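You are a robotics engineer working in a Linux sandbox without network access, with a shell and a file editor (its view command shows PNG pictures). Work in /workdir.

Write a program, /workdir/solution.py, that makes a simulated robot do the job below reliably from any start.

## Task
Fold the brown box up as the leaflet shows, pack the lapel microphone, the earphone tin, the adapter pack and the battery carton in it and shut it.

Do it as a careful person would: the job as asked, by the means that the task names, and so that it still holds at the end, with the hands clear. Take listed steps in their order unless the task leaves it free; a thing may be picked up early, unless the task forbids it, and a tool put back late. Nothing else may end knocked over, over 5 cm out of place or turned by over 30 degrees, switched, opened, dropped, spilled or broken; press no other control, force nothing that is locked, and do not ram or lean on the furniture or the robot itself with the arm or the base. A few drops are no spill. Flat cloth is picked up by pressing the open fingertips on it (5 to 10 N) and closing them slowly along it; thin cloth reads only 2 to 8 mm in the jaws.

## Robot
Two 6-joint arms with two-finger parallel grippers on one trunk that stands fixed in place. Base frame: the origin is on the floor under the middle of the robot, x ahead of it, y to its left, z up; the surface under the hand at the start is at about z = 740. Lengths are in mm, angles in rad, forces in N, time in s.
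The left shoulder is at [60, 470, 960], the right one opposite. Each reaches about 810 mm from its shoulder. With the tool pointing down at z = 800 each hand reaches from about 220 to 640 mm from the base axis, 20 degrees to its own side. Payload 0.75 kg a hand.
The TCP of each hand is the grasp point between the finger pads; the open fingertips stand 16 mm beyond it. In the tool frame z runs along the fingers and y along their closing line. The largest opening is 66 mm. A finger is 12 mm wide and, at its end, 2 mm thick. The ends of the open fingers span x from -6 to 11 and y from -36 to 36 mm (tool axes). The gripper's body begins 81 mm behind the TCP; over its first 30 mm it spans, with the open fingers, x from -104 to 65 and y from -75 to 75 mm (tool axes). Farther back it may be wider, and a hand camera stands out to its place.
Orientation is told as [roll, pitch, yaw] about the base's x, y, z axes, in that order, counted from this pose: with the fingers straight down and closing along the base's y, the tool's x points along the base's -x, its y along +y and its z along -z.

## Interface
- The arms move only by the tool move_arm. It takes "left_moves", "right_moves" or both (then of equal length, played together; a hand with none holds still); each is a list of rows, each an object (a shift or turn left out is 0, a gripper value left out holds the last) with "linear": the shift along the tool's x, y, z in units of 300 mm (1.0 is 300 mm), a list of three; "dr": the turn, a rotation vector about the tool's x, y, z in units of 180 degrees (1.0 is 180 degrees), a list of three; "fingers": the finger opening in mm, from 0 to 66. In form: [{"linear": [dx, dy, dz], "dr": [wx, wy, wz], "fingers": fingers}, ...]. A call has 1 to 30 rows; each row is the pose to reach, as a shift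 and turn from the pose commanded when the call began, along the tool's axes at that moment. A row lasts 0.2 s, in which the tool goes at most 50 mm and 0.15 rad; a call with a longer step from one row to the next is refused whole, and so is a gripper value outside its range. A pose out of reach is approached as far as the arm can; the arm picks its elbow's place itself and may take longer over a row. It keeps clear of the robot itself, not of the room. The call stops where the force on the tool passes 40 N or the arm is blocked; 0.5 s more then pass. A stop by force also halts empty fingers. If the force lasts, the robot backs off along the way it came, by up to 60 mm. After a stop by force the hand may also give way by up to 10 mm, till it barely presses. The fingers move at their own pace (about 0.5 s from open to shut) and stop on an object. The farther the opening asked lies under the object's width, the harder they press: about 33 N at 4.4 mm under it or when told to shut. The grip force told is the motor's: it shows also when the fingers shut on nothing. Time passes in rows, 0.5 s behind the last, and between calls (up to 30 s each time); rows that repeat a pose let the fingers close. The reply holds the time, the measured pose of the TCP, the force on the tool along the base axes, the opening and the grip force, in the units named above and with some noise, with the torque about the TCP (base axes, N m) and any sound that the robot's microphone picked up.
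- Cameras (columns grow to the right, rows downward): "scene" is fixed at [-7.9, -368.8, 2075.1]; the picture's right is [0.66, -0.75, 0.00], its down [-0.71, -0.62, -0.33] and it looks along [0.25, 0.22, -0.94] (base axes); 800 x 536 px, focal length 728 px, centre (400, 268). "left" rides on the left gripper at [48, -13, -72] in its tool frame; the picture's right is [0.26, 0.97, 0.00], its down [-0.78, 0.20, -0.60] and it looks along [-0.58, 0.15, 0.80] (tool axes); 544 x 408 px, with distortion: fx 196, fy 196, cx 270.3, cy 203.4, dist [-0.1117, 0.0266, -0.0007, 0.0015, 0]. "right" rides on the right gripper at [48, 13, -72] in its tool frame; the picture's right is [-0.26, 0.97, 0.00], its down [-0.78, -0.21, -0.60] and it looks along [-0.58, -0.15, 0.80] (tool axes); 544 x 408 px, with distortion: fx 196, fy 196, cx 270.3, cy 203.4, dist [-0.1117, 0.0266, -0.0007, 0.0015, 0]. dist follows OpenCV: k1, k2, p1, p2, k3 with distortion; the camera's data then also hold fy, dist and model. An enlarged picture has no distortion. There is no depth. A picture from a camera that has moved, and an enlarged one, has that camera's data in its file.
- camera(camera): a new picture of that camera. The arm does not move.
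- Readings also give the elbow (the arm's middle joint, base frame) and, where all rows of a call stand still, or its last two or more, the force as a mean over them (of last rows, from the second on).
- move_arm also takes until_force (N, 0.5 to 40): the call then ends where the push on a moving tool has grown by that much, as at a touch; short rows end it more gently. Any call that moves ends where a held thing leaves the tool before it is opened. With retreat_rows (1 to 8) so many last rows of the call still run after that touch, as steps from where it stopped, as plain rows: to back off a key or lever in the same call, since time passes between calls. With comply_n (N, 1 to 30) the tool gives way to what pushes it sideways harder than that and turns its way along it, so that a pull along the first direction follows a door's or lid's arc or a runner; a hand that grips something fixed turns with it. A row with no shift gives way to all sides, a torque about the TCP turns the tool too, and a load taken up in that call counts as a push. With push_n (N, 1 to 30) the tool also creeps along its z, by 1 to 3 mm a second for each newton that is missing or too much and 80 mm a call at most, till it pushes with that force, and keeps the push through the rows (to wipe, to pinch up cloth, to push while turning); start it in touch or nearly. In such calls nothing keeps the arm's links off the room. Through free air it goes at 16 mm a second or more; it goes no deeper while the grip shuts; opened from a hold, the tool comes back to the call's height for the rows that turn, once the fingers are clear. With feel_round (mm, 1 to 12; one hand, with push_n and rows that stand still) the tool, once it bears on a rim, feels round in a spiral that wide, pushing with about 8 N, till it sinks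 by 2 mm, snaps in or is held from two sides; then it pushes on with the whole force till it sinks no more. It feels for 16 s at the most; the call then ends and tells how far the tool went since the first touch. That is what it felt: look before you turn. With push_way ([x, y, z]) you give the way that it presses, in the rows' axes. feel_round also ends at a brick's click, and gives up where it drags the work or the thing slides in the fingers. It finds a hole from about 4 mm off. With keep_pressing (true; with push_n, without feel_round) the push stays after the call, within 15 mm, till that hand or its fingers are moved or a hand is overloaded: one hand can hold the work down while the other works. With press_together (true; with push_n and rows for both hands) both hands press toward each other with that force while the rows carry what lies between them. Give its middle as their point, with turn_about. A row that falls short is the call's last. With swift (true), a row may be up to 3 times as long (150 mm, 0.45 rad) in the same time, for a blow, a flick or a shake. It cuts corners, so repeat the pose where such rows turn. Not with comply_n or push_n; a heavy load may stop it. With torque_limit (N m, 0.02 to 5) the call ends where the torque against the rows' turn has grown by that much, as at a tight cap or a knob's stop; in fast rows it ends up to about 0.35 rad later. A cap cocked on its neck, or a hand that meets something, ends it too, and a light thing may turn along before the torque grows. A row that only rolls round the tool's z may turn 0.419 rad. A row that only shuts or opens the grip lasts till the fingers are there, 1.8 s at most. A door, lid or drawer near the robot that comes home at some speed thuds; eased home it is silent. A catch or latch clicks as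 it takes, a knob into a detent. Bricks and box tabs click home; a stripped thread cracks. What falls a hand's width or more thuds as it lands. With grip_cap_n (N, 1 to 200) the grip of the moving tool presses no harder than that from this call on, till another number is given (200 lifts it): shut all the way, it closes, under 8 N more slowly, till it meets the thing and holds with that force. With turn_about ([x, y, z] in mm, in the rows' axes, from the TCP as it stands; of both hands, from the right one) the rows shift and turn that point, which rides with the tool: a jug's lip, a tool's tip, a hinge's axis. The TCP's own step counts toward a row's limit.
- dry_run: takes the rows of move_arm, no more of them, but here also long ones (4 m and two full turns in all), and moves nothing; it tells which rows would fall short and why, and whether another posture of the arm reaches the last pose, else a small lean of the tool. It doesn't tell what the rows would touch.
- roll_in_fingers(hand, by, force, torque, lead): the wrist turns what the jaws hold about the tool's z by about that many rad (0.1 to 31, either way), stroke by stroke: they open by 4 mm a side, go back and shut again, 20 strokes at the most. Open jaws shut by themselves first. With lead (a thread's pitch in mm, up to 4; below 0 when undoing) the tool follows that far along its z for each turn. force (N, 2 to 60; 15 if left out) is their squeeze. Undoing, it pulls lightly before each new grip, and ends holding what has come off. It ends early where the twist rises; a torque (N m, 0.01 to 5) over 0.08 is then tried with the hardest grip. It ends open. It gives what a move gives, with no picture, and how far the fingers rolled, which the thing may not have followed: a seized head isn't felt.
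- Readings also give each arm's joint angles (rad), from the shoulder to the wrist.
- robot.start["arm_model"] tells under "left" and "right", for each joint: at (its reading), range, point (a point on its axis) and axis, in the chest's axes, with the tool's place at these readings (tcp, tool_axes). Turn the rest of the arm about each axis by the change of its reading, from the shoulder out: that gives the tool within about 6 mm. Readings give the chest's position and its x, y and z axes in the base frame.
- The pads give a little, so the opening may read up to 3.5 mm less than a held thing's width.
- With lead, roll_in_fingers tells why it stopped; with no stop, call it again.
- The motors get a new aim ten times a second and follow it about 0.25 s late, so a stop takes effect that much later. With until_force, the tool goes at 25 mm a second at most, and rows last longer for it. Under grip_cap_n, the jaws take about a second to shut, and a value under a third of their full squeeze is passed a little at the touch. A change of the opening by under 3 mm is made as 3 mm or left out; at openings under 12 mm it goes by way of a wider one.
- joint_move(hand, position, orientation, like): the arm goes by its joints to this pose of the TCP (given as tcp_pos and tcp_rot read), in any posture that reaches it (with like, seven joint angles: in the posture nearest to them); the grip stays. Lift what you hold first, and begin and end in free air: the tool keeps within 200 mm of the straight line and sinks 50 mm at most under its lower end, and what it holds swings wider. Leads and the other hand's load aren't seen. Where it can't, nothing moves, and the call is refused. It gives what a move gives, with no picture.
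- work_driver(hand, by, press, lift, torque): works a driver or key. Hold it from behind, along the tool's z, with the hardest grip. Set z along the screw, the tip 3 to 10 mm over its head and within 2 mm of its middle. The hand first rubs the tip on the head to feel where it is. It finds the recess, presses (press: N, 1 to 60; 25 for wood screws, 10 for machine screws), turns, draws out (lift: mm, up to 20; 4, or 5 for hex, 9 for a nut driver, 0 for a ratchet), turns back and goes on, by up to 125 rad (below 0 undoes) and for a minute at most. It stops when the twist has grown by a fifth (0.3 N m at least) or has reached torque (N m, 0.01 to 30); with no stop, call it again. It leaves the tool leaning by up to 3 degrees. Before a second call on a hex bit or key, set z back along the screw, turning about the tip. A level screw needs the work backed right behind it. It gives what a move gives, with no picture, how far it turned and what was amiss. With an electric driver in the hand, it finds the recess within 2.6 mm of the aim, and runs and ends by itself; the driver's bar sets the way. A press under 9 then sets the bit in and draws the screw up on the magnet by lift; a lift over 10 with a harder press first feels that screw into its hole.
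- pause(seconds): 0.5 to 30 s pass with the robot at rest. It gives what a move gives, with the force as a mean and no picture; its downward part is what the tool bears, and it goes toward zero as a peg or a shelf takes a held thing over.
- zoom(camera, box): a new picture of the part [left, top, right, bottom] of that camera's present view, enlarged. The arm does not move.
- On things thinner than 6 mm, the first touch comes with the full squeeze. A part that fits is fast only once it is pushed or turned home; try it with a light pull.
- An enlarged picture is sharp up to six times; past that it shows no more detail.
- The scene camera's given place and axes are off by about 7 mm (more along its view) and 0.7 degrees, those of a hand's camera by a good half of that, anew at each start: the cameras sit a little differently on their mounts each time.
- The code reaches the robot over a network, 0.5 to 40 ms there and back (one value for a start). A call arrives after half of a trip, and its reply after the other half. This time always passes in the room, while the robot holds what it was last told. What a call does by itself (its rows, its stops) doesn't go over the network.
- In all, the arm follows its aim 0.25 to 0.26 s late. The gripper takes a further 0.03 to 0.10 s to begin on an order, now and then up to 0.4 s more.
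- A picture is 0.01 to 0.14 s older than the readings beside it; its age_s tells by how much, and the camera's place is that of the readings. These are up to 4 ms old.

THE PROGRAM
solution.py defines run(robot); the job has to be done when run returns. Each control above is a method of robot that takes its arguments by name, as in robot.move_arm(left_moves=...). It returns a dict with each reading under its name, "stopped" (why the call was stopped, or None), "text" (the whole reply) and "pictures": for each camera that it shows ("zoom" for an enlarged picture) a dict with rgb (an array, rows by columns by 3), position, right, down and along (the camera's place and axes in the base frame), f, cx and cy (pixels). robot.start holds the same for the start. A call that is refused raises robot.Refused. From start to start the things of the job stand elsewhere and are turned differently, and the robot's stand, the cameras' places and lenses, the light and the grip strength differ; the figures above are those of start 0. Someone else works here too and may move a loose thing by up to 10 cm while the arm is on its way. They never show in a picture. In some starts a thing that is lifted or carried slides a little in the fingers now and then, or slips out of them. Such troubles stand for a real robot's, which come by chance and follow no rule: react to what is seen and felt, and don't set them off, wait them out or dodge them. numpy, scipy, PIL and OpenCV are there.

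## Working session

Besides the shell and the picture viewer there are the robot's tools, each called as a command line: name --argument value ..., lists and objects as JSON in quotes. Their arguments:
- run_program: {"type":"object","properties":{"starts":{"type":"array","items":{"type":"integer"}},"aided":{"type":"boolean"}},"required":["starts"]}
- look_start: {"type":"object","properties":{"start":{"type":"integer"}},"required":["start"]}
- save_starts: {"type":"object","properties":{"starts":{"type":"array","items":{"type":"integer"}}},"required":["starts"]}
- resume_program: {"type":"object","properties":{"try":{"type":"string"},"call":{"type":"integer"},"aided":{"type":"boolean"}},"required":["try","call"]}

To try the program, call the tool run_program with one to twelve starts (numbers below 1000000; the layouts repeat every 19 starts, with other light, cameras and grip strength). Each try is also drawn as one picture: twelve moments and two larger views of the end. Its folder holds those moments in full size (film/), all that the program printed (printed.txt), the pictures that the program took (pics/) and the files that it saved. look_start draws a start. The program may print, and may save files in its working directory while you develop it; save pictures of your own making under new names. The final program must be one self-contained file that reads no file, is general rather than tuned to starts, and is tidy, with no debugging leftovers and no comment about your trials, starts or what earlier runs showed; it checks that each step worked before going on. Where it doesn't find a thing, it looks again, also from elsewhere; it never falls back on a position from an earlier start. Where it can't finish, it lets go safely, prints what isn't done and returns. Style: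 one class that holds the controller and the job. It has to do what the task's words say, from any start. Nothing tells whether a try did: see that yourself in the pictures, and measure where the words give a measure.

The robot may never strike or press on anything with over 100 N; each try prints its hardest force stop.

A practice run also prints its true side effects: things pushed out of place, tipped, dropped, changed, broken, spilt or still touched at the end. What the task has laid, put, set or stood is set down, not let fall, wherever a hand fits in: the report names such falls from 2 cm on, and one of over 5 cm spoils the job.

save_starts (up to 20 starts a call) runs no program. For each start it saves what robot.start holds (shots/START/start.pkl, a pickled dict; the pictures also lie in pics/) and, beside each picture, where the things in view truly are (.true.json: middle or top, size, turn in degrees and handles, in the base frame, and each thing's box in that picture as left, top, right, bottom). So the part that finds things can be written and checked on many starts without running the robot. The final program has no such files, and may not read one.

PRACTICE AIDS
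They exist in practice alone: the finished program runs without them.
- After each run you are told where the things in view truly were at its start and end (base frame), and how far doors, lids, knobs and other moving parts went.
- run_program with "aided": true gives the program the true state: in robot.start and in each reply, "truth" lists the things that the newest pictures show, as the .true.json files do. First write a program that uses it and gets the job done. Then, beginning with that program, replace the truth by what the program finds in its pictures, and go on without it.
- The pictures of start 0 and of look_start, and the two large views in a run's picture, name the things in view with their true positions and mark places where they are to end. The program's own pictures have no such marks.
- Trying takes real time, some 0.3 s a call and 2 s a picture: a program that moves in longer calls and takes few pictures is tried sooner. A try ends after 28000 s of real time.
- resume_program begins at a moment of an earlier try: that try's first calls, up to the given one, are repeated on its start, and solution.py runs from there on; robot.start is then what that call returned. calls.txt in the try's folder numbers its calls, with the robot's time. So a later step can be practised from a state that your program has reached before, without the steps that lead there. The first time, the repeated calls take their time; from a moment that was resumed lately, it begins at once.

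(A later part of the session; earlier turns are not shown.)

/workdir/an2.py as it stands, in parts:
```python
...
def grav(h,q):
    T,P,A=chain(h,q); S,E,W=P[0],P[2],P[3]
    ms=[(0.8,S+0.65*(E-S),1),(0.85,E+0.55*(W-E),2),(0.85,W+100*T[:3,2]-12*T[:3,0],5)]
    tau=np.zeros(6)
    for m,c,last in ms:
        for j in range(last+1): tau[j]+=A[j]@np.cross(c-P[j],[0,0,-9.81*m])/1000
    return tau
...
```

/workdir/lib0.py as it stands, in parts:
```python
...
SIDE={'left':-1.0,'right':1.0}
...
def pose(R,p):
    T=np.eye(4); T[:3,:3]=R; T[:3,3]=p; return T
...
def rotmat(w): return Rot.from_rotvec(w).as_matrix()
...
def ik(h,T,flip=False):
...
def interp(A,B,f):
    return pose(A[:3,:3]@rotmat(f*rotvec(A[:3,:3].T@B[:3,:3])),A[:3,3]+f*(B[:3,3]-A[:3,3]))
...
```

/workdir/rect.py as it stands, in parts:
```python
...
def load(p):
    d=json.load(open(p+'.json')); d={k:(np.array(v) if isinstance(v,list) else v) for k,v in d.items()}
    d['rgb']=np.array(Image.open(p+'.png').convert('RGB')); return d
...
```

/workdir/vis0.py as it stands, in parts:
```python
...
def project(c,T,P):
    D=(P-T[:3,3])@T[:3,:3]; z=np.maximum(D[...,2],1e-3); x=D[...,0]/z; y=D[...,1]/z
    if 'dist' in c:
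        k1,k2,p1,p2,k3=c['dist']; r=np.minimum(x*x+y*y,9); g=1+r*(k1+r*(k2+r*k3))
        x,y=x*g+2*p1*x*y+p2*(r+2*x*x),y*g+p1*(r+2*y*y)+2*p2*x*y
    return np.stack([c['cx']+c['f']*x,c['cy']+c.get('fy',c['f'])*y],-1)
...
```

View /workdir/tmp/a.png

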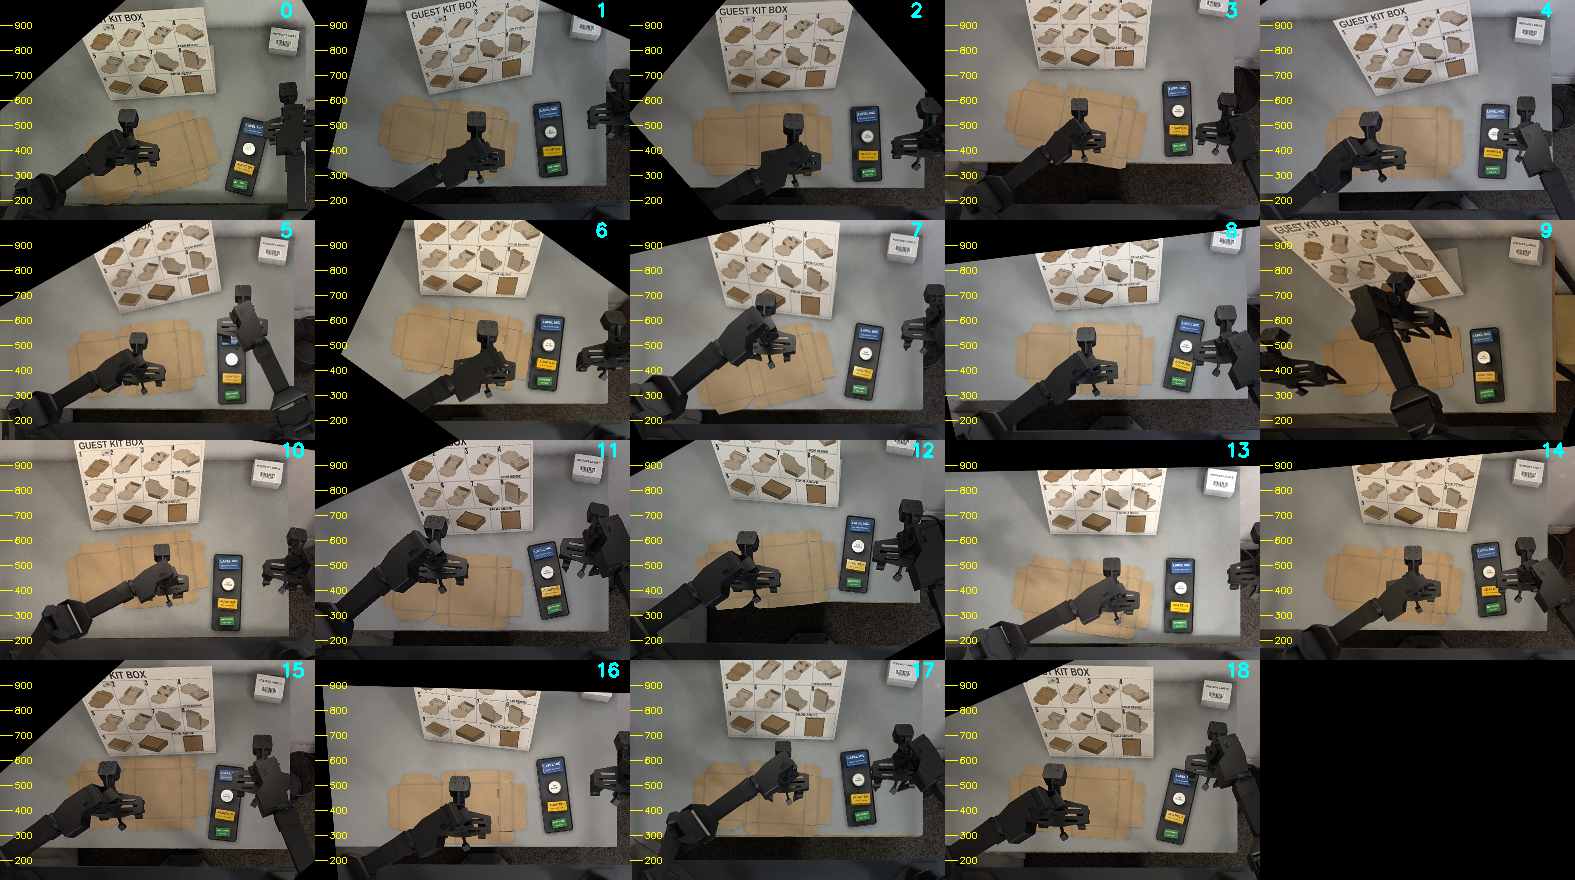

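```bash
cd /workdir; cat > an5.py <<'EOF'
from vis0 import *
exec(open('an2.py').read().split('def model')[0].split('import sys')[1])
for run in ['runs/004_start3','runs/004_start1']:
  out=pickle.load(open(run+'/fit.pkl','rb'))
  for h in SIDE:
    D=[o for o in out if o[0]==h]; E=[];S=[];G=[]
    for a,b in zip(D,D[1:]):
        qc=ik(h,b[4]); qp=ik(h,interp(a[4],b[4],0.85))
        if qp is None: continue
        E.append(np.degrees(b[1]-qc)); S.append(np.sign(qc-qp)); G.append(grav(h,qc))
    E,S,G=map(np.array,(E,S,G))
    s=''
    for j in range(6):
        A=np.c_[S[:,j],G[:,j]*(0<j<5),np.ones(len(E))]; x=np.linalg.lstsq(A,E[:,j],rcond=None)[0]; s+=' | %.2f %.2f %.2f (%.2f)'%(*x,(A@x-E[:,j]).std())
    print(h[0],s)
print(np.c_[E[:,1],S[:,1],G[:,1],E[:,2],S[:,2],G[:,2],E[:,4],S[:,4],G[:,4]].round(2))
EOF
python3 an5.py
```

```text
l  | 0.05 0.00 0.08 (0.12) | -0.82 0.26 -1.76 (0.22) | -0.03 0.38 -1.39 (0.45) | -0.03 -0.19 0.33 (0.32) | -0.01 0.22 0.10 (0.37) | -0.09 0.00 -0.15 (0.34)
r  | 0.01 0.00 -0.00 (0.10) | -0.72 0.04 0.52 (0.27) | -0.42 -0.37 1.07 (0.21) | -0.06 0.72 -0.66 (0.21) | -0.16 0.98 0.10 (0.19) | -0.20 0.00 0.29 (0.28)
l  | -0.01 0.00 -0.14 (0.17) | -0.54 -0.00 0.01 (0.29) | -0.23 0.53 -1.70 (0.25) | -0.25 -0.50 0.64 (0.34) | -0.13 0.21 -0.06 (0.15) | -0.21 0.00 -0.57 (0.36)
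r  | -0.00 0.00 -0.06 (0.17) | -0.65 0.05 0.41 (0.37) | -0.56 -0.67 2.47 (0.30) | -0.15 -0.12 -0.85 (0.26) | -0.23 0.20 -0.04 (0.26) | 0.00 0.00 0.33 (0.27)
[[ 0.18  1.    9.99  0.47 -1.    3.95 -0.24  1.    0.07]
 [ 1.88 -1.    8.42 -0.73  1.    3.52  0.69 -1.    0.03]
 [ 0.98  1.    8.53  0.46 -1.    4.02 -0.15  1.    0.24]
 [ 0.34  1.   10.05 -0.21 -1.    4.13  0.08  1.    0.2 ]
 [ 0.41  1.    9.61 -0.05 -1.    3.74  0.09  1.    0.02]
 [ 0.9  -1.    7.03 -0.22  1.    3.09 -0.22 -1.    0.05]
 [-0.14  1.    8.84  0.67 -1.    3.63 -0.29  1.    0.26]
 [ 0.28  1.   10.33  0.22 -1.    4.15 -0.07 -1.    0.25]
 [ 1.79 -1.    8.24 -0.56  1.    3.86  0.41 -1.    0.25]
 [ 1.3  -1.    6.94 -0.57  1.    3.5   0.33 -1.    0.4 ]
 [-0.18  1.    8.84  1.08 -1.    3.87 -0.66  1.    0.05]
 [ 0.83  1.    7.02 -0.14  1.    3.75 -0.42  1.    0.15]
 [-0.15  1.    7.3   0.76 -1.    3.62 -0.33  1.    0.3 ]
 [-0.05  1.    7.46  0.9  -1.    3.5  -0.34  1.   -0.02]
 [ 0.13  1.    9.47  0.31 -1.    4.01 -0.14  1.    0.32]]
```

```bash
cd /workdir; cat > an6.py <<'EOF'
from vis0 import *
cams={('3','left'):([1.6,1.5,-9.4],[0.1,-0.1,0.4]),('3','right'):([-0.9,-0.3,1.6],[0,-1.1,1.1]),('1','left'):([1.1,-2.9,1.8],[-0.1,0,0.4]),('1','right'):([-3.2,-0.4,-1.2],[-0.4,-0.3,0.3])}
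ims=[]
for (k,h),(p,w) in cams.items():
    data=pickle.load(open(f'runs/004_start{k}/cal.pkl','rb')); X=[o for o in pickle.load(open(f'runs/004_start{k}/fit.pkl','rb')) if o[0]==h][0][2]
    X=X@pose(rotmat(np.radians(w)),p)
    cs=[r['pictures'][h] for hh,r in data[2:] if hh==h]; im=np.median([c['rgb'] for c in cs],0).astype(np.uint8); c=cs[0]
    im=(255*(im/255.)**0.6).astype(np.uint8)
    s=3; im=cv2.resize(im,None,fx=s,fy=s,interpolation=cv2.INTER_CUBIC)
    for sg in (1,-1):
        tip=np.array([[-3,33,16],[8,33,16],[8,35,16],[-3,35,16.]])*[1,sg,1]; mid=np.array([[-19,38.5,-37],[24,38.5,-37],[24,58.5,-37],[-19,58.5,-37]])*[1,sg,1]
        for a,b in list(zip(tip,mid))+list(zip(tip,np.roll(tip,1,0))):
            for q in project(c,X,np.linspace(a,b,14)): cv2.circle(im,(int(q[0]*s),int(q[1]*s)),1,(0,255,255),-1)
    ims.append(im[130*s:270*s,140*s:400*s])
Image.fromarray(np.vstack([np.hstack(ims[:2]),np.hstack(ims[2:])])).save('tmp/a.png')
EOF
python3 an6.py
```

```text
(no output)
```

View /workdir/tmp/a.png

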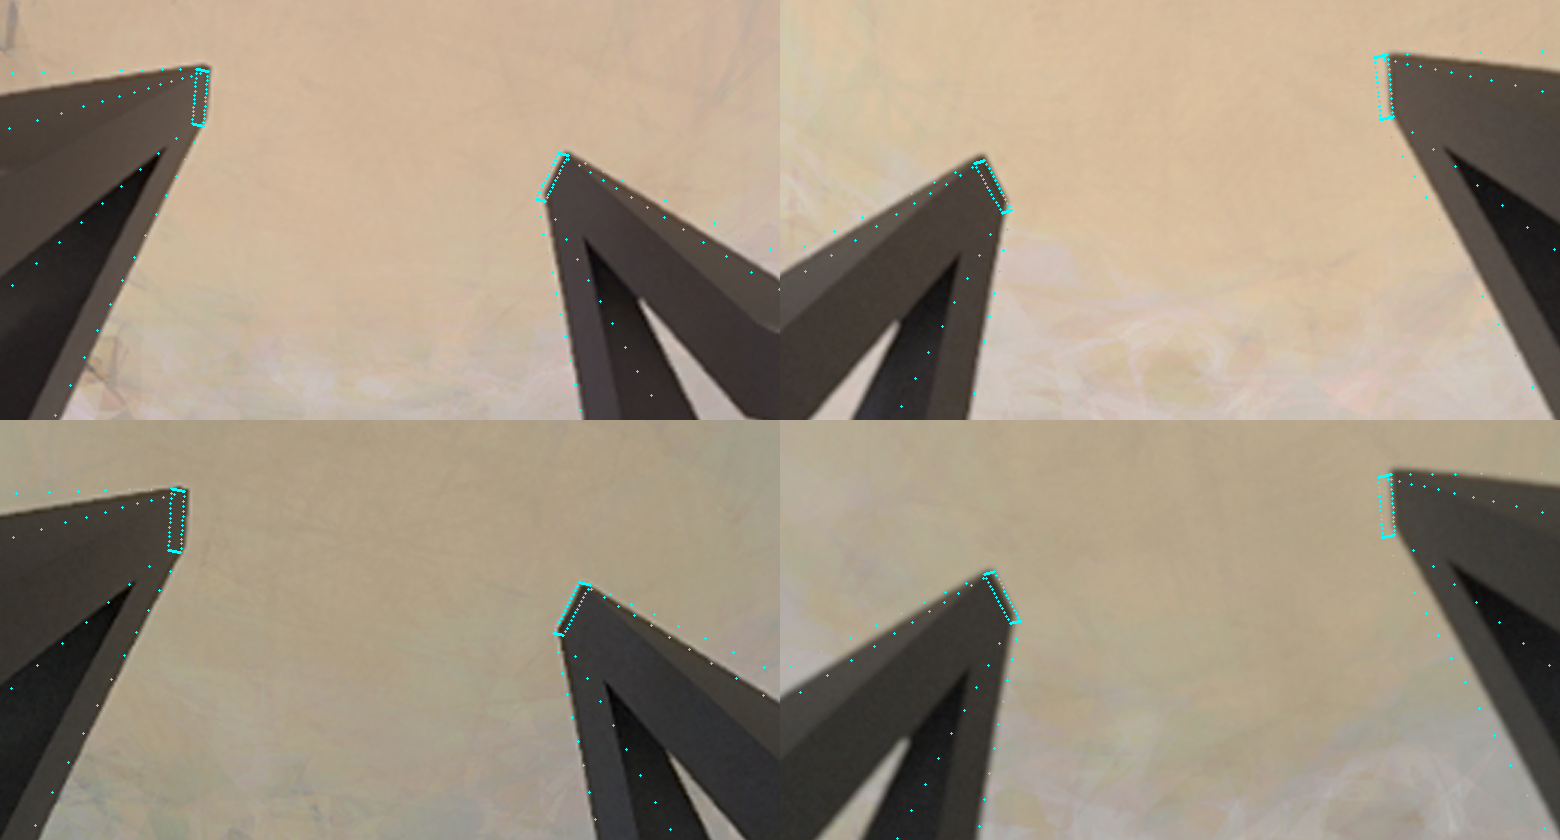

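```bash
mkdir -p /workdir/src; cd /workdir/src; cat > a_geom.py <<'EOF'
import cv2
import numpy as np
from scipy.ndimage import gaussian_filter, map_coordinates
from scipy.optimize import least_squares
from scipy.spatial.transform import Rotation

# ---------------------------------------------------------------- rigid motions

DOWN = np.diag([-1.0, 1.0, -1.0])


def rx(a):
    c, s = np.cos(a), np.sin(a)
    return np.array([[1, 0, 0], [0, c, -s], [0, s, c]])


def ry(a):
    c, s = np.cos(a), np.sin(a)
    return np.array([[c, 0, s], [0, 1, 0], [-s, 0, c]])


def rz(a):
    c, s = np.cos(a), np.sin(a)
    return np.array([[c, -s, 0], [s, c, 0], [0, 0, 1]])


def rotvec(R):
    return Rotation.from_matrix(R).as_rotvec()


def rotmat(w):
    return cv2.Rodrigues(np.asarray(w, float))[0]


def pose(R, p):
    T = np.eye(4)
    T[:3, :3] = R
    T[:3, 3] = p
    return T


def shift(p):
    return pose(np.eye(3), p)


def inv(T):
    return pose(T[:3, :3].T, -T[:3, :3].T @ T[:3, 3])


def carry(T, points):
    return np.asarray(points, float) @ T[:3, :3].T + T[:3, 3]


def unit(v):
    v = np.asarray(v, float)
    return v / np.linalg.norm(v)


def blend(A, B, f):
    turn = rotvec(A[:3, :3].T @ B[:3, :3])
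    return pose(A[:3, :3] @ rotmat(f * turn), A[:3, 3] + f * (B[:3, 3] - A[:3, 3]))


def apart(A, B):
    """Distance in mm and angle in rad between two poses."""
    return np.linalg.norm(A[:3, 3] - B[:3, 3]), np.linalg.norm(rotvec(A[:3, :3].T @ B[:3, :3]))


def nudged(T, x):
    """T shifted by x[:3] and turned by x[3:], a turn counting as mm at a lever of 200 mm."""
    return pose(rotmat(x[3:6] / 200) @ T[:3, :3], T[:3, 3] + x[:3])


def yaw_of(T):
    return np.arctan2(T[1, 0], T[0, 0])


# ---------------------------------------------------------------- the arms

HANDS = ("left", "right")
MIRROR = {"left": -1.0, "right": 1.0}
SHOULDER = {"left": np.array([60.0, 470.0, 960.0]), "right": np.array([60.0, -470.0, 960.0])}
UPPER_ARM, FOREARM, WRIST_TO_TCP = np.array([60.0, 0.0, 300.0]), 300.0, 199.7
JOINT_LOW = np.array([-3.05, -1.81, 0.04, -3.05, -1.83, -3.05])
JOINT_HIGH = np.array([3.05, 1.22, 3.10, 3.05, 2.19, 3.05])
TIP = shift([2.5, 0.0, 16.0])          # the middle between the fingertips, from the TCP


def links(hand, q):
    """Pose of the TCP, and a point on each joint's axis with that axis."""
    s, shoulder = MIRROR[hand], SHOULDER[hand]
    R1 = rz(s * q[0])
    elbow = shoulder + R1 @ ry(q[1]) @ UPPER_ARM
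    R3 = R1 @ ry(q[1] + q[2])
    wrist = elbow + FOREARM * R3[:, 2]
    R4 = R3 @ rz(s * q[3])
    R6 = R4 @ ry(q[4]) @ rz(s * q[5])
    points = np.array([shoulder, shoulder, elbow, wrist, wrist, wrist])
    axes = np.array([[0, 0, s], R1[:, 1], R1[:, 1], s * R3[:, 2], R4[:, 1], s * R6[:, 2]])
    return pose(R6, wrist + WRIST_TO_TCP * R6[:, 2]), points, axes


def forward(hand, q):
    return links(hand, q)[0]


def inverse(hand, T):
    """Joint angles for a pose of the TCP (elbow up, wrist unflipped), or None out of reach."""
    s = MIRROR[hand]
    w = T[:3, 3] - WRIST_TO_TCP * T[:3, 2] - SHOULDER[hand]
    upper, crook = np.linalg.norm(UPPER_ARM), np.arctan2(UPPER_ARM[0], UPPER_ARM[2])
    c = (w @ w - upper ** 2 - FOREARM ** 2) / (2 * upper * FOREARM)
    if abs(c) > 1:
        return None
    bend, q1 = np.arccos(c), np.arctan2(w[1], w[0])
    lean = np.arctan2(np.hypot(w[0], w[1]), w[2]) - np.arctan2(FOREARM * np.sin(bend), upper + FOREARM * c)
    M = (rz(q1) @ ry(lean + bend)).T @ T[:3, :3]
    return np.array([s * q1, lean - crook, bend + crook, s * np.arctan2(M[1, 2], M[0, 2]),
                     np.arccos(np.clip(M[2, 2], -1, 1)), s * np.arctan2(M[2, 1], -M[2, 0])])


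def jacobian(hand, q):
    """How the fingertips' middle shifts (mm) with each joint (rad)."""
    T, points, axes = links(hand, q)
    return np.cross(axes, (T @ TIP)[:3, 3] - points).T


def aim(lean, heading, roll):
    """Tool axes: the fingers point `lean` degrees off straight down, toward `heading` (degrees
    from +x); with roll 0 they close along y and with roll 90 along x, before the lean."""
    h = np.radians(heading)
    return rotmat(np.radians(lean) * np.array([np.sin(h), -np.cos(h), 0])) @ rz(np.radians(roll)) @ DOWN


EOF
cat > b_blank.py <<'EOF'
# ---------------------------------------------------------------- the blank
# Box frame: origin on the table under the middle of the floor panel, x across the blank and away
# from the robot, y along it toward the lid, z up.

TABLE = 740.0
CARD = 2.8
HALF_OUTLINE = [(76, 355.5), (87.7, 314.8), (93, 314.8), (93, 308), (133.3, 292.2), (133.3, 192.4),
                (122.5, 171.6), (109, 155.3), (99.5, 149.5), (93, 147.6), (93, 141.7), (97, 141.7), (97, 89),
                (100, 89), (100, 145.2), (134.4, 145.2), (143.8, 126), (143.8, 88.8), (145.6, 88.8),
                (145.6, -88.6), (143.8, -88.6), (143.8, -127.2), (134, -147.2), (100, -147.2), (100, -141),
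                (94.2, -141), (90.8, -193.3), (70, -193.3), (69, -196.3), (37.5, -196.3), (36.5, -193.3)]
OUTLINE = np.array(HALF_OUTLINE + [(-x, y) for x, y in HALF_OUTLINE[::-1]])


def outline_samples(step=5.0):
    """Points along the flat blank's rim (box frame) with their outward normals."""
    points, normals = [], []
    for a, b in zip(OUTLINE, np.roll(OUTLINE, -1, 0)):
        length = np.linalg.norm(b - a)
        in_slit = a[0] == b[0] and 96 < abs(a[0]) < 101
        if length > 10 and not in_slit:
            t = (b - a) / length
            for f in np.linspace(3, length - 3, max(int(length / step), 2)):
                points.append([*(a + t * f), 0.0])
                normals.append([-t[1], t[0], 0.0])
    return np.array(points), np.array(normals)


# ---------------------------------------------------------------- pictures


def camera_pose(picture):
    u, _, vt = np.linalg.svd(np.column_stack([picture["right"], picture["down"], picture["along"]]))
    return pose(u @ vt, picture["position"])


def project(picture, camera, points):
    d = (points - camera[:3, 3]) @ camera[:3, :3]
    z = np.maximum(d[..., 2], 1e-3)
    x, y = d[..., 0] / z, d[..., 1] / z
    if "dist" in picture:
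        k1, k2, p1, p2, k3 = picture["dist"]
        r = np.minimum(x * x + y * y, 9)
        g = 1 + r * (k1 + r * (k2 + r * k3))
        x, y = x * g + 2 * p1 * x * y + p2 * (r + 2 * x * x), y * g + p1 * (r + 2 * y * y) + 2 * p2 * x * y
    return np.stack([picture["cx"] + picture["f"] * x, picture["cy"] + picture.get("fy", picture["f"]) * y], -1)


def sample(image, pixels):
    return map_coordinates(image, [pixels[..., 1] - 0.5, pixels[..., 0] - 0.5], order=1, mode="nearest")


def from_above(picture, camera, frame, xs, ys):
    """The picture laid on the xy plane of `frame`: row i is xs[i], column j is ys[j]."""
    x, y = np.meshgrid(xs, ys, indexing="ij")
    px = project(picture, camera, carry(frame, np.stack([x, y, 0 * x], -1))).astype(np.float32) - 0.5
    return cv2.remap(picture["rgb"], px[..., 0], px[..., 1], cv2.INTER_LINEAR)


def warmth(rgb):
    """Red against blue, whatever the brightness: about 0.3 on the card and 0 on the table."""
    a = rgb.astype(np.float32)
    return (a[..., 0] - a[..., 2]) / (a[..., 0] + a[..., 2] + 25)


def search_blank(picture, camera):
    """Coarse pose of the flat blank on the table, and how well it matches (1 is perfect)."""
    cell = 4.0
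    xs, ys = np.arange(-100, 1100, cell), np.arange(-700, 800, cell)
    top = from_above(picture, camera, shift([0, 0, TABLE + CARD]), xs, ys)
    warm = warmth(top)
    lit = top.mean(2) > 45
    warm -= np.median(warm[lit & (abs(xs - 500) < 250)[:, None] & (abs(ys) < 450)[None]].clip(max=0.12))
    score = (np.clip((warm - 0.09) / 0.04, -1, 1) * np.where(lit, 1, 0.3)).astype(np.float32)
    best, mid = (-np.inf,), 100
    for yaw in np.radians(np.arange(-50, 51, 2)):
        shape = np.zeros((2 * mid + 1, 2 * mid + 1), np.uint8)
        cv2.fillPoly(shape, [np.round((OUTLINE @ rz(yaw)[:2, :2].T)[:, ::-1] / cell + mid).astype(np.int32)], 1)
        ring = cv2.dilate(shape, np.ones((9, 9), np.uint8)) - shape
        match = cv2.matchTemplate(score, (shape / shape.sum() - ring / ring.sum()).astype(np.float32), cv2.TM_CCORR)
        i, j = np.unravel_index(match.argmax(), match.shape)
        best = max(best, (match[i, j] / 2, yaw, xs[i + mid], ys[j + mid]))
    return pose(rz(best[1]), [best[2], best[3], TABLE]), best[0]


def fit_rim(picture, camera, reaches=(24, 16, 10, 6, 4, 3, 3)):
    """Refines a camera's pose in the box frame on the flat blank's rim. Gives the pose, its
    covariance and the number of rim points that agree, or None."""
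    points, normals = outline_samples()
    rgb = picture["rgb"].astype(np.float32)
    brown, light = gaussian_filter(rgb[..., 0] - rgb[..., 2], 0.6), rgb.mean(2)
    height, width = light.shape
    x = np.zeros(6)
    for reach in reaches:
        T = nudged(camera, x)
        facing = ((T[:3, 3] - points) * normals).sum(1) > 0
        rim = points + np.outer(np.where(facing, 0, CARD), [0, 0, 1])
        px = project(picture, T, rim)
        along = project(picture, T, rim + np.cross(normals, [0, 0, 1])) - px
        n = np.c_[-along[:, 1], along[:, 0]] / (np.linalg.norm(along, axis=1)[:, None] + 1e-9)
        n *= np.sign(((project(picture, T, rim + normals) - px) * n).sum(1))[:, None]
        steps = np.arange(-reach - 3, reach + 3.01, 0.5)
        line = px[:, None] + steps[None, :, None] * n[:, None]
        b, lum = sample(brown, line), sample(light, line)
        fall = (b[:, :-4] - b[:, 4:])[:, 4:-4]
        i, k = np.arange(len(px)), np.clip(fall.argmax(1), 1, fall.shape[1] - 2)
        before, peak, after = fall[i, k - 1], fall[i, k], fall[i, k + 1]
        offset = steps[k + 6] + 0.5 * np.clip(0.5 * (before - after) / np.minimum(before - 2 * peak + after, -1e-6), -1, 1)
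        ok = (px > 4).all(1) & (px < [width - 4, height - 4]).all(1) & ((rim - T[:3, 3]) @ T[:3, 2] > 20)
        ok &= (peak > 8) & (lum[i, k + 12] > 0.55 * lum[i, k]) & (b[i, k + 12] < b[i, k] - 0.2 * lum[i, k])
        if ok.sum() < 30:
            return None
        seen = (px + offset[:, None] * n)[ok]
        fit = least_squares(lambda x: np.r_[((project(picture, nudged(camera, x), rim[ok]) - seen) * n[ok]).sum(1), 0.01 * x],
                            x, loss="cauchy", f_scale=max(reach / 8, 0.4))
        x = fit.x
    agree = int((abs(fit.fun[:-6]) < 0.8).sum())
    if agree < 0.75 * ok.sum():
        return None
    return nudged(camera, x), 0.25 * np.linalg.inv(fit.jac.T @ fit.jac), agree


FINGER_ENDS = [np.array([[-2.8, s * 33.2, 16], [8.4, s * 33.2, 16], [8.4, s * 35, 16]]) for s in (1, -1)]


def fingertip_bounds(pictures, mount):
    """For each open fingertip in a hand camera's view: some directions, and how far it reaches along them."""
    light = np.sort([p["rgb"].mean(2) for p in pictures], axis=0)[-2].astype(np.float32)
    fine = cv2.resize(light, None, fx=4, fy=4, interpolation=cv2.INTER_CUBIC)
    rows, columns = np.indices(fine.shape)
    bounds = []
    for end in FINGER_ENDS:
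        middle = end.mean(0)
        tip, root = project(pictures[0], mount, np.array([middle, middle * [1, 1.1, 0]]))
        near = np.hypot(columns / 4 - tip[0], rows / 4 - tip[1]) < 30
        dark = near & (fine < np.percentile(fine[near], [4, 80]).mean())
        _, labels, stats, _ = cv2.connectedComponentsWithStats(dark.astype(np.uint8))
        finger = labels == 1 + stats[1:, cv2.CC_STAT_AREA].argmax()
        ways = np.array([rz(a)[:2, :2] @ unit(tip - root) for a in np.radians([-50, -25, 0, 25, 50])])
        bounds.append((ways, ((np.c_[columns[finger], rows[finger]] + 0.5) / 4 @ ways.T).max(0)))
    return bounds


EOF
cat > c_core.py <<'EOF'
# ---------------------------------------------------------------- the controller and the job

JOINT_FRICTION = np.radians([0.0, 0.6, 0.3, 0.1, 0.12, 0.05])
JOINT_ERROR = np.radians([1.2, 0.4, 0.5, 2.0, 1.5, 1.2])
MOUNT_ERROR = np.array([3.0, 3.0, 6.0, 2.5, 2.5, 2.5])
PARKED = {hand: pose(aim(0, 0, 0), [300, -520 * MIRROR[hand], 1000]) for hand in HANDS}


class GiveUp(Exception):
    """A step that can't be done."""


class BoxPacker:
    def __init__(self, robot):
        self.robot = robot
        self.reply = robot.start
        self.scene = {k: v for k, v in robot.start["pictures"]["scene"].items() if k != "rgb"}
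        self.scene_camera = camera_pose(self.scene)
        self.command = {h: self.read_pose(h) for h in HANDS}
        self.wanted = {h: self.read_joints(h) for h in HANDS}
        self.droop = {h: np.zeros(6) for h in HANDS}
        self.way = {h: np.zeros(6) for h in HANDS}
        self.zero = {h: np.zeros(6) for h in HANDS}
        self.mount = {h: inv(self.read_pose(h)) @ camera_pose(robot.start["pictures"][h]) for h in HANDS}
        self.told_mount = dict(self.mount)
        self.box = None

    # -------- readings

    def read_pose(self, hand):
        roll, pitch, yaw = self.reply[hand + "_tcp_rot"]
        return pose(rz(yaw) @ ry(pitch) @ rx(roll) @ DOWN, self.reply[hand + "_tcp_pos"])

    def read_joints(self, hand):
        return np.delete(self.reply[hand + "_joint angles"], 2)

    def tip(self, hand):
        """Where the fingertips truly are."""
        return forward(hand, self.read_joints(hand) + self.zero[hand]) @ TIP

    def target(self, hand):
        """Where the fingertips were last sent."""
        return forward(hand, self.wanted[hand] + self.zero[hand]) @ TIP

    def joints_for(self, hand, tip):
        q = inverse(hand, tip @ inv(TIP))
        if q is None or (q - self.zero[hand] < JOINT_LOW).any() or (q - self.zero[hand] > JOINT_HIGH).any():
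            raise GiveUp(f"the {hand} hand can't reach {tip[:3, 3].round()}")
        return q - self.zero[hand]

    # -------- moving

    def send(self, joints, fingers=None, **options):
        """Plays lists of joint angles, leading each joint by its friction and its droop."""
        count = max(len(qs) for qs in joints.values())
        poses = {}
        for hand, qs in joints.items():
            poses[hand] = [self.command[hand]]
            for q in list(qs) + [qs[-1]] * (count - len(qs)):
                self.way[hand] = np.clip(self.way[hand] + (q - self.wanted[hand]) / np.radians(0.1), -1, 1)
                self.wanted[hand] = q
                poses[hand].append(forward(hand, q + self.droop[hand] + self.way[hand] * JOINT_FRICTION))
        rows = {hand: [] for hand in joints}
        for i in range(count):
            parts = int(max(max(np.divide(apart(p[i], p[i + 1]), (49, 0.145))) for p in poses.values())) + 1
            for hand, p in poses.items():
                rows[hand] += [blend(p[i], p[i + 1], (k + 1) / parts) for k in range(parts)]
        total = len(next(iter(rows.values())))
        for first in range(0, total, 20):
            call = {}
            for hand in rows:
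                steps = [inv(self.command[hand]) @ T for T in rows[hand][first:first + 20]]
                call[hand + "_moves"] = [{"linear": (D[:3, 3] / 300).tolist(), "dr": (rotvec(D[:3, :3]) / np.pi).tolist()}
                                         for D in steps]
                if fingers and hand in fingers:
                    for row in call[hand + "_moves"]:
                        row["fingers"] = float(fingers[hand])
                self.command[hand] = rows[hand][first:first + 20][-1]
            self.reply = self.robot.move_arm(**call, **options)
            if self.reply["stopped"] or "out of reach" in self.reply["text"]:
                print("STOP", self.reply["stopped"], [l for l in self.reply["text"].split("\n") if "reach" in l])
                return False
        return True

    def swing(self, fingers=None, **tips):
        """Takes hands to poses by the shortest turn of their joints."""
        ends = {h: self.joints_for(h, T) for h, T in tips.items()}
        count = max(int(max(abs(q - self.wanted[h]) / [0.07, 0.07, 0.09, 0.13, 0.13, 0.14])) + 1 for h, q in ends.items())
        return self.send({h: np.linspace(self.wanted[h], q, count + 1)[1:] for h, q in ends.items()}, fingers)

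    def glide(self, speed=100.0, fingers=None, **paths):
        """Takes hands through poses along straight lines, at `speed` mm a second."""
        paths = {h: [self.target(h)] + (list(p) if isinstance(p, list) else [p]) for h, p in paths.items()}
        joints = {h: [] for h in paths}
        for i in range(len(next(iter(paths.values()))) - 1):
            gaps = [apart(p[i], p[i + 1]) for p in paths.values()]
            count = int(max(max(mm, 120 * rad) for mm, rad in gaps) / (0.2 * speed)) + 1
            for h, p in paths.items():
                joints[h] += [self.joints_for(h, blend(p[i], p[i + 1], (k + 1) / count)) for k in range(count)]
        return self.send(joints, fingers)

    def settle(self, *hands, within=0.8, tries=4):
        """Corrects the command of hands in free air till they are where they were sent."""
        for _ in range(tries):
            off = [h for h in hands if apart(self.tip(h), self.target(h))[0] > within]
            if not off:
                return
            for h in off:
                miss = self.wanted[h] - self.read_joints(h)
                same = (miss * self.way[h] > 0) | (abs(miss) < np.radians(0.04))
                self.droop[h] += np.where(same | (JOINT_FRICTION < 0.003), miss, 0.5 * miss)
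                self.way[h] = np.where(same, self.way[h], np.sign(miss))
            self.send({h: [self.wanted[h]] for h in off})

    def grip(self, hand, opening, **options):
        self.send({hand: [self.wanted[hand]] * 3}, {hand: opening}, **options)
        return self.reply[hand + "_gripper_width"]

    # -------- looking

    def look(self, hand):
        """A hand camera's picture, and the joint angles it was taken at."""
        picture = self.robot.camera(camera=hand)["pictures"][hand]
        return picture, inverse(hand, camera_pose(picture) @ inv(self.told_mount[hand]))

    def look_down(self, centre, width):
        """The scene camera's view of `width` mm round a place."""
        x, y = project(self.scene, self.scene_camera, np.asarray(centre, float))
        half = min(width * self.scene["f"] / np.linalg.norm(centre - self.scene_camera[:3, 3]) / 2, 400)
        x, y = np.clip(x, half, 800 - half), np.clip(y, 0.67 * half, 536 - 0.67 * half)
        box = [float(v) for v in (x - half, y - 0.67 * half, x + half, y + 0.67 * half)]
        return self.robot.zoom(camera="scene", box=box)["pictures"]["zoom"]

    def find_blank(self):
        self.swing(fingers={h: 66 for h in HANDS}, **PARKED)
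        picture = self.robot.camera(camera="scene")["pictures"]["scene"]
        self.box, match = search_blank(picture, self.scene_camera)
        print("blank", self.box[:3, 3], np.degrees(yaw_of(self.box)), match)

    def calibrate(self):
        """Looks at the flat blank with all cameras and works out where it lies, where the cameras
        truly sit and by how much each joint's reading is off."""
        close = self.look_down(carry(self.box, [0, 80, 0]), 900)
        scene_fit = fit_rim(close, inv(self.box) @ self.scene_camera)
        views, bounds = [], {}
        spots = {"left": [(-90, 60, 110, 20, -40, -40), (-60, 170, 80, 5, -40, 35), (-40, 60, 120, 20, -80, -120),
                          (-80, 0, 70, 30, -30, -80), (-70, 230, 130, 15, -100, -60), (-110, 110, 130, 25, 0, 10)],
                 "right": [(-90, -70, 110, 20, 40, 40), (-70, -110, 80, 10, 40, -30), (-30, -90, 120, 20, 80, 120),
                           (-80, 0, 70, 35, 30, 80), (-60, -170, 130, 15, 90, 60), (-120, -60, 130, 25, 10, -10)]}
        for hand in HANDS:
            pictures = []
            for x, y, z, lean, heading, roll in spots[hand]:
                self.swing(**{hand: self.within_reach(hand, pose(aim(lean, heading, roll), carry(self.box, [x, y, z])))})
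                picture, q = self.look(hand)
                pictures.append(picture)
                fit = fit_rim(picture, inv(self.box) @ forward(hand, q) @ self.told_mount[hand])
                print(hand, None if fit is None else (fit[2], np.sqrt(fit[1].diagonal()).max().round(1)), end="; ")
                if fit is not None:
                    views.append((hand, q, fit[0], np.linalg.cholesky(np.linalg.inv(fit[1] + 0.3 * np.eye(6))).T))
            bounds[hand] = (pictures[0], fingertip_bounds(pictures, self.told_mount[hand]))
            self.swing(**{hand: PARKED[hand]})

        def unpack(x):
            box = pose(rz(x[2] / 200) @ self.box[:3, :3], self.box[:3, 3] + [x[0], x[1], 0])
            zero = {h: x[3 + 12 * i:9 + 12 * i] * JOINT_ERROR for i, h in enumerate(HANDS)}
            mount = {h: self.told_mount[h] @ nudged(np.eye(4), x[9 + 12 * i:15 + 12 * i] * MOUNT_ERROR)
                     for i, h in enumerate(HANDS)}
            return box, zero, mount

        def misses(x):
            box, zero, mount = unpack(x)
            out = [x[:3] / 20, x[3:]]
            for hand, q, seen, weight in views:
                T = inv(box) @ forward(hand, q + zero[hand]) @ mount[hand]
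                out.append(weight @ np.r_[T[:3, 3] - seen[:3, 3], 200 * rotvec(T[:3, :3] @ seen[:3, :3].T)])
            for hand, (picture, found) in bounds.items():
                for end, (ways, reach) in zip(FINGER_ENDS, found):
                    out.append((project(picture, mount[hand], end) @ ways.T).max(0) - reach)
            return np.concatenate(out)

        fit = least_squares(misses, np.zeros(27), loss="soft_l1", f_scale=2.0)
        self.box, self.zero, self.mount = unpack(fit.x)
        print("\ncal rms", fit.fun[27:-20].std().round(2), "fingers", fit.fun[-20:].round(1), "box", self.box[:3, 3], np.degrees(yaw_of(self.box)).round(2))
        print({h: np.degrees(z).round(1) for h, z in self.zero.items()}, (fit.x[9:15] * MOUNT_ERROR).round(1), (fit.x[21:27] * MOUNT_ERROR).round(1))
        if scene_fit is not None:
            self.scene_camera = self.box @ scene_fit[0]

    def within_reach(self, hand, tip):
        """The pose, leant away from the shoulder if it would else need a nearly straight arm."""
        out = tip[:3, 3] - SHOULDER[hand]
        more = rotmat(np.radians(1) * unit([out[1], -out[0], 0]))
        for _ in range(45):
            if np.linalg.norm(carry(tip, [0, 0, -WRIST_TO_TCP - TIP[2, 3]]) - SHOULDER[hand]) < 580:
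                break
            tip = pose(more @ tip[:3, :3], tip[:3, 3])
        return tip

EOF
cat > dev.py <<'EOF'

import pickle, os
from PIL import Image
np.set_printoptions(precision=2, suppress=True, linewidth=220)
class Counting:
    def __init__(s, robot, n=0): s._r=robot; s.n=n; s.start=robot.start; s.Refused=robot.Refused
    def __getattr__(s, name):
        f=getattr(s._r,name)
        def call(**kw):
            s.n+=1; r=f(**kw); s.last=r; return r
        return call
def save(b, tag):
    d={k:v for k,v in b.__dict__.items() if k!='robot'}; d['reply']={k:v for k,v in b.reply.items() if k!='pictures'}
    pickle.dump((b.robot.n,d),open(f'state_{tag}.pkl','wb')); print('== saved',tag,'call',b.robot.n,'t',b.reply['t'])
def begin(robot, state=None):
    if state is None: return BoxPacker(Counting(robot))
    n,d=pickle.load(open('/workdir/runs/'+state,'rb')); b=BoxPacker.__new__(BoxPacker); b.__dict__.update(d); b.robot=Counting(robot,n); return b
def angles(r):
    return {t['name'][10:]:t['now'] for t in r.get('truth',[]) if 'now' in t and abs(t['now'])>0.5}
def boxtruth(r):
    return [(t['centre'],t['yaw'],t['tilt']) for t in r.get('truth',[]) if t['name']=='brown box']
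def show(b,h,tag=''):
    T=inv(b.box)@b.tip(h); W=inv(b.box)@b.target(h)
    print(tag,h[0],'tip',T[:3,3].round(1),'err',(T[:3,3]-W[:3,3]).round(1),'F',b.reply[h+'_wrist_force'],angles(b.robot.last),boxtruth(b.robot.last))
def snap(b,tag,p=(0,0,20),w=420):
    pic=b.look_down(carry(b.box,p),w); Image.fromarray(pic['rgb']).save(f's_{b.robot.n:03d}_{tag}.png'); print('  snap',b.robot.n,tag,angles(b.robot.last),boxtruth(b.robot.last))
def hsnap(b,h,tag):
    pic,q=b.look(h); Image.fromarray(pic['rgb']).save(f's_{b.robot.n:03d}_{tag}.png'); print('  hsnap',b.robot.n,tag,angles(b.robot.last))
EOF
cd ..; cat > mk.sh <<'EOF'
#!/bin/bash
cd /workdir; cat src/[a-c]_*.py $(ls src/d_*.py src/e_*.py 2>/dev/null) src/dev.py $1 > solution.py; cat src/[a-c]_*.py $(ls src/d_*.py src/e_*.py 2>/dev/null) src/dev.py > lib.py; python3 -m py_compile solution.py
EOF
chmod +x mk.sh; cat > e3.py <<'EOF'
def run(robot):
    b=begin(robot); b.find_blank(); b.calibrate(); save(b,'cal')
EOF
./mk.sh e3.py; python3 - <<'EOF'
from lib import *
import json,time
for i in range(19):
    st=pickle.load(open(f'shots/{i}/start.pkl','rb')); c=st['pictures']['scene']; t=time.time()
    B,m=search_blank(c,camera_pose(c)); tr=[t for t in json.load(open(f'shots/{i}/pics/000_scene.true.json'))['things'] if t['name']=='brown box'][0]
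    print(i,B[:2,3]-tr['centre'][:2],round(np.degrees(yaw_of(B))-tr['yaw']),round(m,2),end=' | ')
print(time.time()-t)
EOF
```

```text
0 [-10.  -2.] 0 0.73 | 1 [ 4. -4.] 0 0.75 | 2 [ 4. -5.] 1 0.75 | 3 [ 6. 16.] -1 0.7 | 4 [-13.  -1.] 0 0.72 | 5 [ -6. -14.] 0 0.72 | 6 [15. -5.] 0 0.74 | 7 [ 0. -3.] 0 0.65 | 8 [-13.   4.] 1 0.71 | 9 [-20.   2.] 0 0.64 | 10 [17. 21.] 0 0.68 | 11 [-5.  1.] 1 0.66 | 12 [13.  9.] -1 0.56 | 13 [-12. -10.] 0 0.66 | 14 [-7. 12.] 0 0.72 | 15 [ 2. 15.] 0 0.71 | 16 [9. 7.] 0 0.7 | 17 [1. 2.] -1 0.6 | 18 [-17.  -8.] 0 0.68 | 0.14223837852478027
```

run_program --starts '[14]' --aided true

```text
start 14: the program ran to its end; ended at 59 s after 31 calls; force stops 0; side effects: none; picture: runs/005_start14/film.png
truly, at the start (base frame, mm): brown box middle [427.0, 28.0, 741.0], turned -6.0 degrees; lapel microphone middle [560.0, -266.0, 754.0], turned -80.0 degrees; brown box inside top [427.0, 30.0, 743.0], turned -6.0 degrees; earphone tin middle [480.0, -276.0, 754.0], turned -83.0 degrees; adapter pack middle [405.0, -284.0, 754.0], turned -86.0 degrees; battery carton middle [339.0, -292.0, 753.0], turned -79.0 degrees; goods tray middle [453.0, -279.0, 745.0], turned -83.0 degrees; brown box left side middle [307.0, 42.0, 741.0], turned to 0.0 degrees (shut 90.0, open 0.0); brown box left front ear middle [294.0, -75.0, 741.0], turned to -0.0 degrees (shut 90.0, open 0.0); brown box front wall middle [414.0, -87.0, 741.0], turned to -0.0 degrees (shut 90.0, open 0.0); brown box inner wall middle [408.0, -142.0, 741.0], turned to 0.0 degrees (shut 90.0, open 0.0); brown box wall top middle [411.0, -115.0, 741.0], turned to -0.0 degrees (shut 90.0, open 0.0); brown box left back ear middle [320.0, 157.0, 741.0],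 turned to 0.0 degrees (shut 90.0, open 0.0); brown box back wall middle [440.0, 144.0, 741.0], turned to -0.0 degrees (shut 90.0, open 0.0); brown box right side middle [548.0, 14.0, 741.0], turned to 0.0 degrees (shut 90.0, open 0.0); brown box right front ear middle [534.0, -102.0, 741.0], turned to -0.0 degrees (shut 90.0, open 0.0)
truly, at the end (base frame, mm): brown box middle [427.0, 28.0, 741.0], turned -6.0 degrees; lapel microphone middle [560.0, -266.0, 754.0], turned -80.0 degrees; brown box inside top [427.0, 30.0, 743.0], turned -6.0 degrees; earphone tin middle [480.0, -276.0, 754.0], turned -83.0 degrees; adapter pack middle [405.0, -284.0, 754.0], turned -86.0 degrees; battery carton middle [339.0, -292.0, 753.0], turned -79.0 degrees; brown box lid flap middle [465.0, 360.0, 741.0], turned to 0.0 degrees (shut 90.0, open 0.0); brown box left lid wing middle [343.0, 270.0, 741.0], turned to 0.0 degrees (shut 90.0, open 0.0); goods tray middle [453.0, -279.0, 745.0], turned -83.0 degrees; brown box lid middle [453.0, 254.0, 741.0], turned to 0.0 degrees (shut 90.0, open 0.0)
truly, parts that move: brown box left side turns from 90 (shut) to 0 (open) degrees: 0 at the start, 0 to 0 on the way, 0 at the end; brown box left front ear turns from 90 (shut) to 0 (open) degrees: -0 at the start, -0 to -0 on the way, -0 at the end; brown box front wall turns from 90 (shut) to 0 (open) degrees: -0 at the start, -0 to -0 on the way, -0 at the end; brown box inner wall turns from 90 (shut) to 0 (open) degrees: 0 at the start, 0 to 0 on the way, 0 at the end; brown box wall top turns from 90 (shut) to 0 (open) degrees: -0 at the start, -0 to -0 on the way, -0 at the end; brown box left back ear turns from 90 (shut) to 0 (open) degrees: 0 at the start, 0 to 0 on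 the way, 0 at the end; brown box back wall turns from 90 (shut) to 0 (open) degrees: -0 at the start, -0 to -0 on the way, -0 at the end; brown box right side turns from 90 (shut) to 0 (open) degrees: 0 at the start, 0 to 0 on the way, 0 at the end
blank [420.  40. 740.] -6.000000000000001 0.9428067
left (162, np.float64(0.3)); left (100, np.float64(0.5)); left (138, np.float64(1.0)); left (133, np.float64(0.7)); left (212, np.float64(0.4)); left (162, np.float64(0.5)); right (182, np.float64(0.6)); right (95, np.float64(0.9)); right (180, np.float64(0.6)); right (142, np.float64(0.8)); right (205, np.float64(0.7)); right (138, np.float64(0.5)); 
cal rms 0.77 fingers [ 0.6 -0.9 -0.4 -0.1 -0.2 -0.5 -0.   0.6  1.   1.4  0.2 -0.1 -0.3 -0.7 -0.5  0.1  0.4  0.3  0.   1.1] box [424.54  27.48 740.  ] -6.87
{'left': array([ 0.9,  0.3, -0.1, -2.7,  0.4,  1.4]), 'right': array([-0.4, -0. , -0. ,  1. ,  1.1, -2.1])} [ 3.9  0.5  6.  -1.1  1.1  0.6] [ 0.   3.7 -6.1  0.3 -1.   1. ]
== saved cal call 31 t 59.0
```

```bash
cd /workdir; cat > e4.py <<'EOF'
def run(robot):
    b=begin(robot,'005_start14/state_cal.pkl'); B=b.box
    at=lambda p,*a: B@pose(aim(*a),p)
    R=(30,70,0); L=(40,-35,0)
    b.swing(fingers={'left':0,'right':0},right=at([-60,-50,60],*R),left=at([-160,30,60],*L))
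    b.glide(right=at([-60,-50,15],*R),left=at([-160,30,15],*L)); b.settle('left','right'); show(b,'left'); show(b,'right')
    for z in (6,2,-2,-6,-10):
        b.glide(right=at([-60,-50,z],*R)); show(b,'right',z)
    for z in (6,3,0,-2):
        b.glide(left=at([-160,30,z],*L)); show(b,'left',z)
    for x,z in ((-154,-1),(-150,0),(-146,1),(-143,2),(-143,6),(-143,10),(-142,15),(-138,20)):
        b.glide(speed=30,left=at([x,30,z],*L)); show(b,'left',(x,z))
    snap(b,'a',(-100,0,10),300); hsnap(b,'right','a'); hsnap(b,'left','a'); save(b,'a')
EOF
./mk.sh e4.py
```

```text
(no output)
```

resume_program --try "005_start14" --call 31 --aided true

```text
start 14: the program crashed; ended at 64 s after 2 calls; force stops 0; side effects: none; picture: runs/006_start14/film.png
truly, at the start (base frame, mm): brown box middle [427.0, 28.0, 741.0], turned -6.0 degrees; lapel microphone middle [560.0, -266.0, 754.0], turned -80.0 degrees; brown box inside top [427.0, 30.0, 743.0], turned -6.0 degrees; earphone tin middle [480.0, -276.0, 754.0], turned -83.0 degrees; adapter pack middle [405.0, -284.0, 754.0], turned -86.0 degrees; battery carton middle [339.0, -292.0, 753.0], turned -79.0 degrees; goods tray middle [453.0, -279.0, 745.0], turned -83.0 degrees; brown box left side middle [307.0, 42.0, 741.0], turned to 0.0 degrees (shut 90.0, open 0.0); brown box left front ear middle [294.0, -75.0, 741.0], turned to -0.0 degrees (shut 90.0, open 0.0); brown box front wall middle [414.0, -87.0, 741.0], turned to -0.0 degrees (shut 90.0, open 0.0); brown box inner wall middle [408.0, -142.0, 741.0], turned to 0.0 degrees (shut 90.0, open 0.0); brown box wall top middle [411.0, -115.0, 741.0], turned to -0.0 degrees (shut 90.0, open 0.0); brown box left back ear middle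 [320.0, 157.0, 741.0], turned to 0.0 degrees (shut 90.0, open 0.0); brown box back wall middle [440.0, 144.0, 741.0], turned to -0.0 degrees (shut 90.0, open 0.0); brown box right side middle [548.0, 14.0, 741.0], turned to 0.0 degrees (shut 90.0, open 0.0); brown box right front ear middle [534.0, -102.0, 741.0], turned to -0.0 degrees (shut 90.0, open 0.0)
truly, at the end (base frame, mm): brown box middle [427.0, 28.0, 741.0], turned -6.0 degrees; lapel microphone middle [560.0, -266.0, 754.0], turned -80.0 degrees; brown box inside top [427.0, 30.0, 743.0], turned -6.0 degrees; earphone tin middle [480.0, -276.0, 754.0], turned -83.0 degrees; adapter pack middle [405.0, -284.0, 754.0], turned -86.0 degrees; battery carton middle [339.0, -292.0, 753.0], turned -79.0 degrees; brown box left side middle [307.0, 42.0, 741.0], turned to 0.0 degrees (shut 90.0, open 0.0); brown box left front ear middle [294.0, -75.0, 741.0], turned to -0.0 degrees (shut 90.0, open 0.0); brown box front wall middle [414.0, -87.0, 741.0], turned to -0.0 degrees (shut 90.0, open 0.0); brown box left back ear middle [320.0, 157.0, 741.0], turned to 0.0 degrees (shut 90.0, open 0.0); brown box wall top middle [411.0, -115.0, 741.0], turned to -0.0 degrees (shut 90.0, open 0.0); brown box inner wall middle [408.0, -142.0, 741.0], turned to 0.0 degrees (shut 90.0, open 0.0); brown box back wall middle [440.0, 144.0, 741.0], turned to -0.0 degrees (shut 90.0, open 0.0); brown box right front ear middle [534.0, -102.0, 741.0], turned to -0.0 degrees (shut 90.0, open 0.0); brown box right side middle [548.0, 14.0, 741.0], turned to 0.0 degrees (shut 90.0, open 0.0); brown box left lid wing middle [343.0, 270.0, 741.0], turned to 0.0 degrees (shut 90.0, open 0.0)
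truly, parts that move: brown box left side turns from 90 (shut) to 0 (open) degrees: 0 at the start, 0 to 0 on the way, 0 at the end; brown box left front ear turns from 90 (shut) to 0 (open) degrees: -0 at the start, -0 to -0 on the way, -0 at the end; brown box front wall turns from 90 (shut) to 0 (open) degrees: -0 at the start, -0 to -0 on the way, -0 at the end; brown box inner wall turns from 90 (shut) to 0 (open) degrees: 0 at the start, 0 to 0 on the way, 0 at the end; brown box wall top turns from 90 (shut) to 0 (open) degrees: -0 at the start, -0 to -0 on the way, -0 at the end; brown box left back ear turns from 90 (shut) to 0 (open) degrees: 0 at the start, 0 to 0 on the way, 0 at the end; brown box back wall turns from 90 (shut) to 0 (open) degrees: -0 at the start, -0 to -0 on the way, -0 at the end; brown box right side turns from 90 (shut) to 0 (open) degrees: 0 at the start, 0 to 0 on the way, 0 at the end
Traceback (most recent call last):
  File "solution.py", line 508, in run
    b.glide(right=at([-60,-50,15],*R),left=at([-160,30,15],*L)); b.settle('left','right'); show(b,'left'); show(b,'right')
    ~~~~~~~^^^^^^^^^^^^^^^^^^^^^^^^^^^^^^^^^^^^^^^^^^^^^^^^^^^^
  File "solution.py", line 376, in glide
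    joints[h] += [self.joints_for(h, blend(p[i], p[i + 1], (k + 1) / count)) for k in range(count)]
                  ~~~~~~~~~~~~~~~^^^^^^^^^^^^^^^^^^^^^^^^^^^^^^^^^^^^^^^^^^^
  File "solution.py", line 325, in joints_for
    raise GiveUp(f"the {hand} hand can't reach {tip[:3, 3].round()}")
<run_path>.GiveUp: the left hand can't reach [269.  76. 770.]
```

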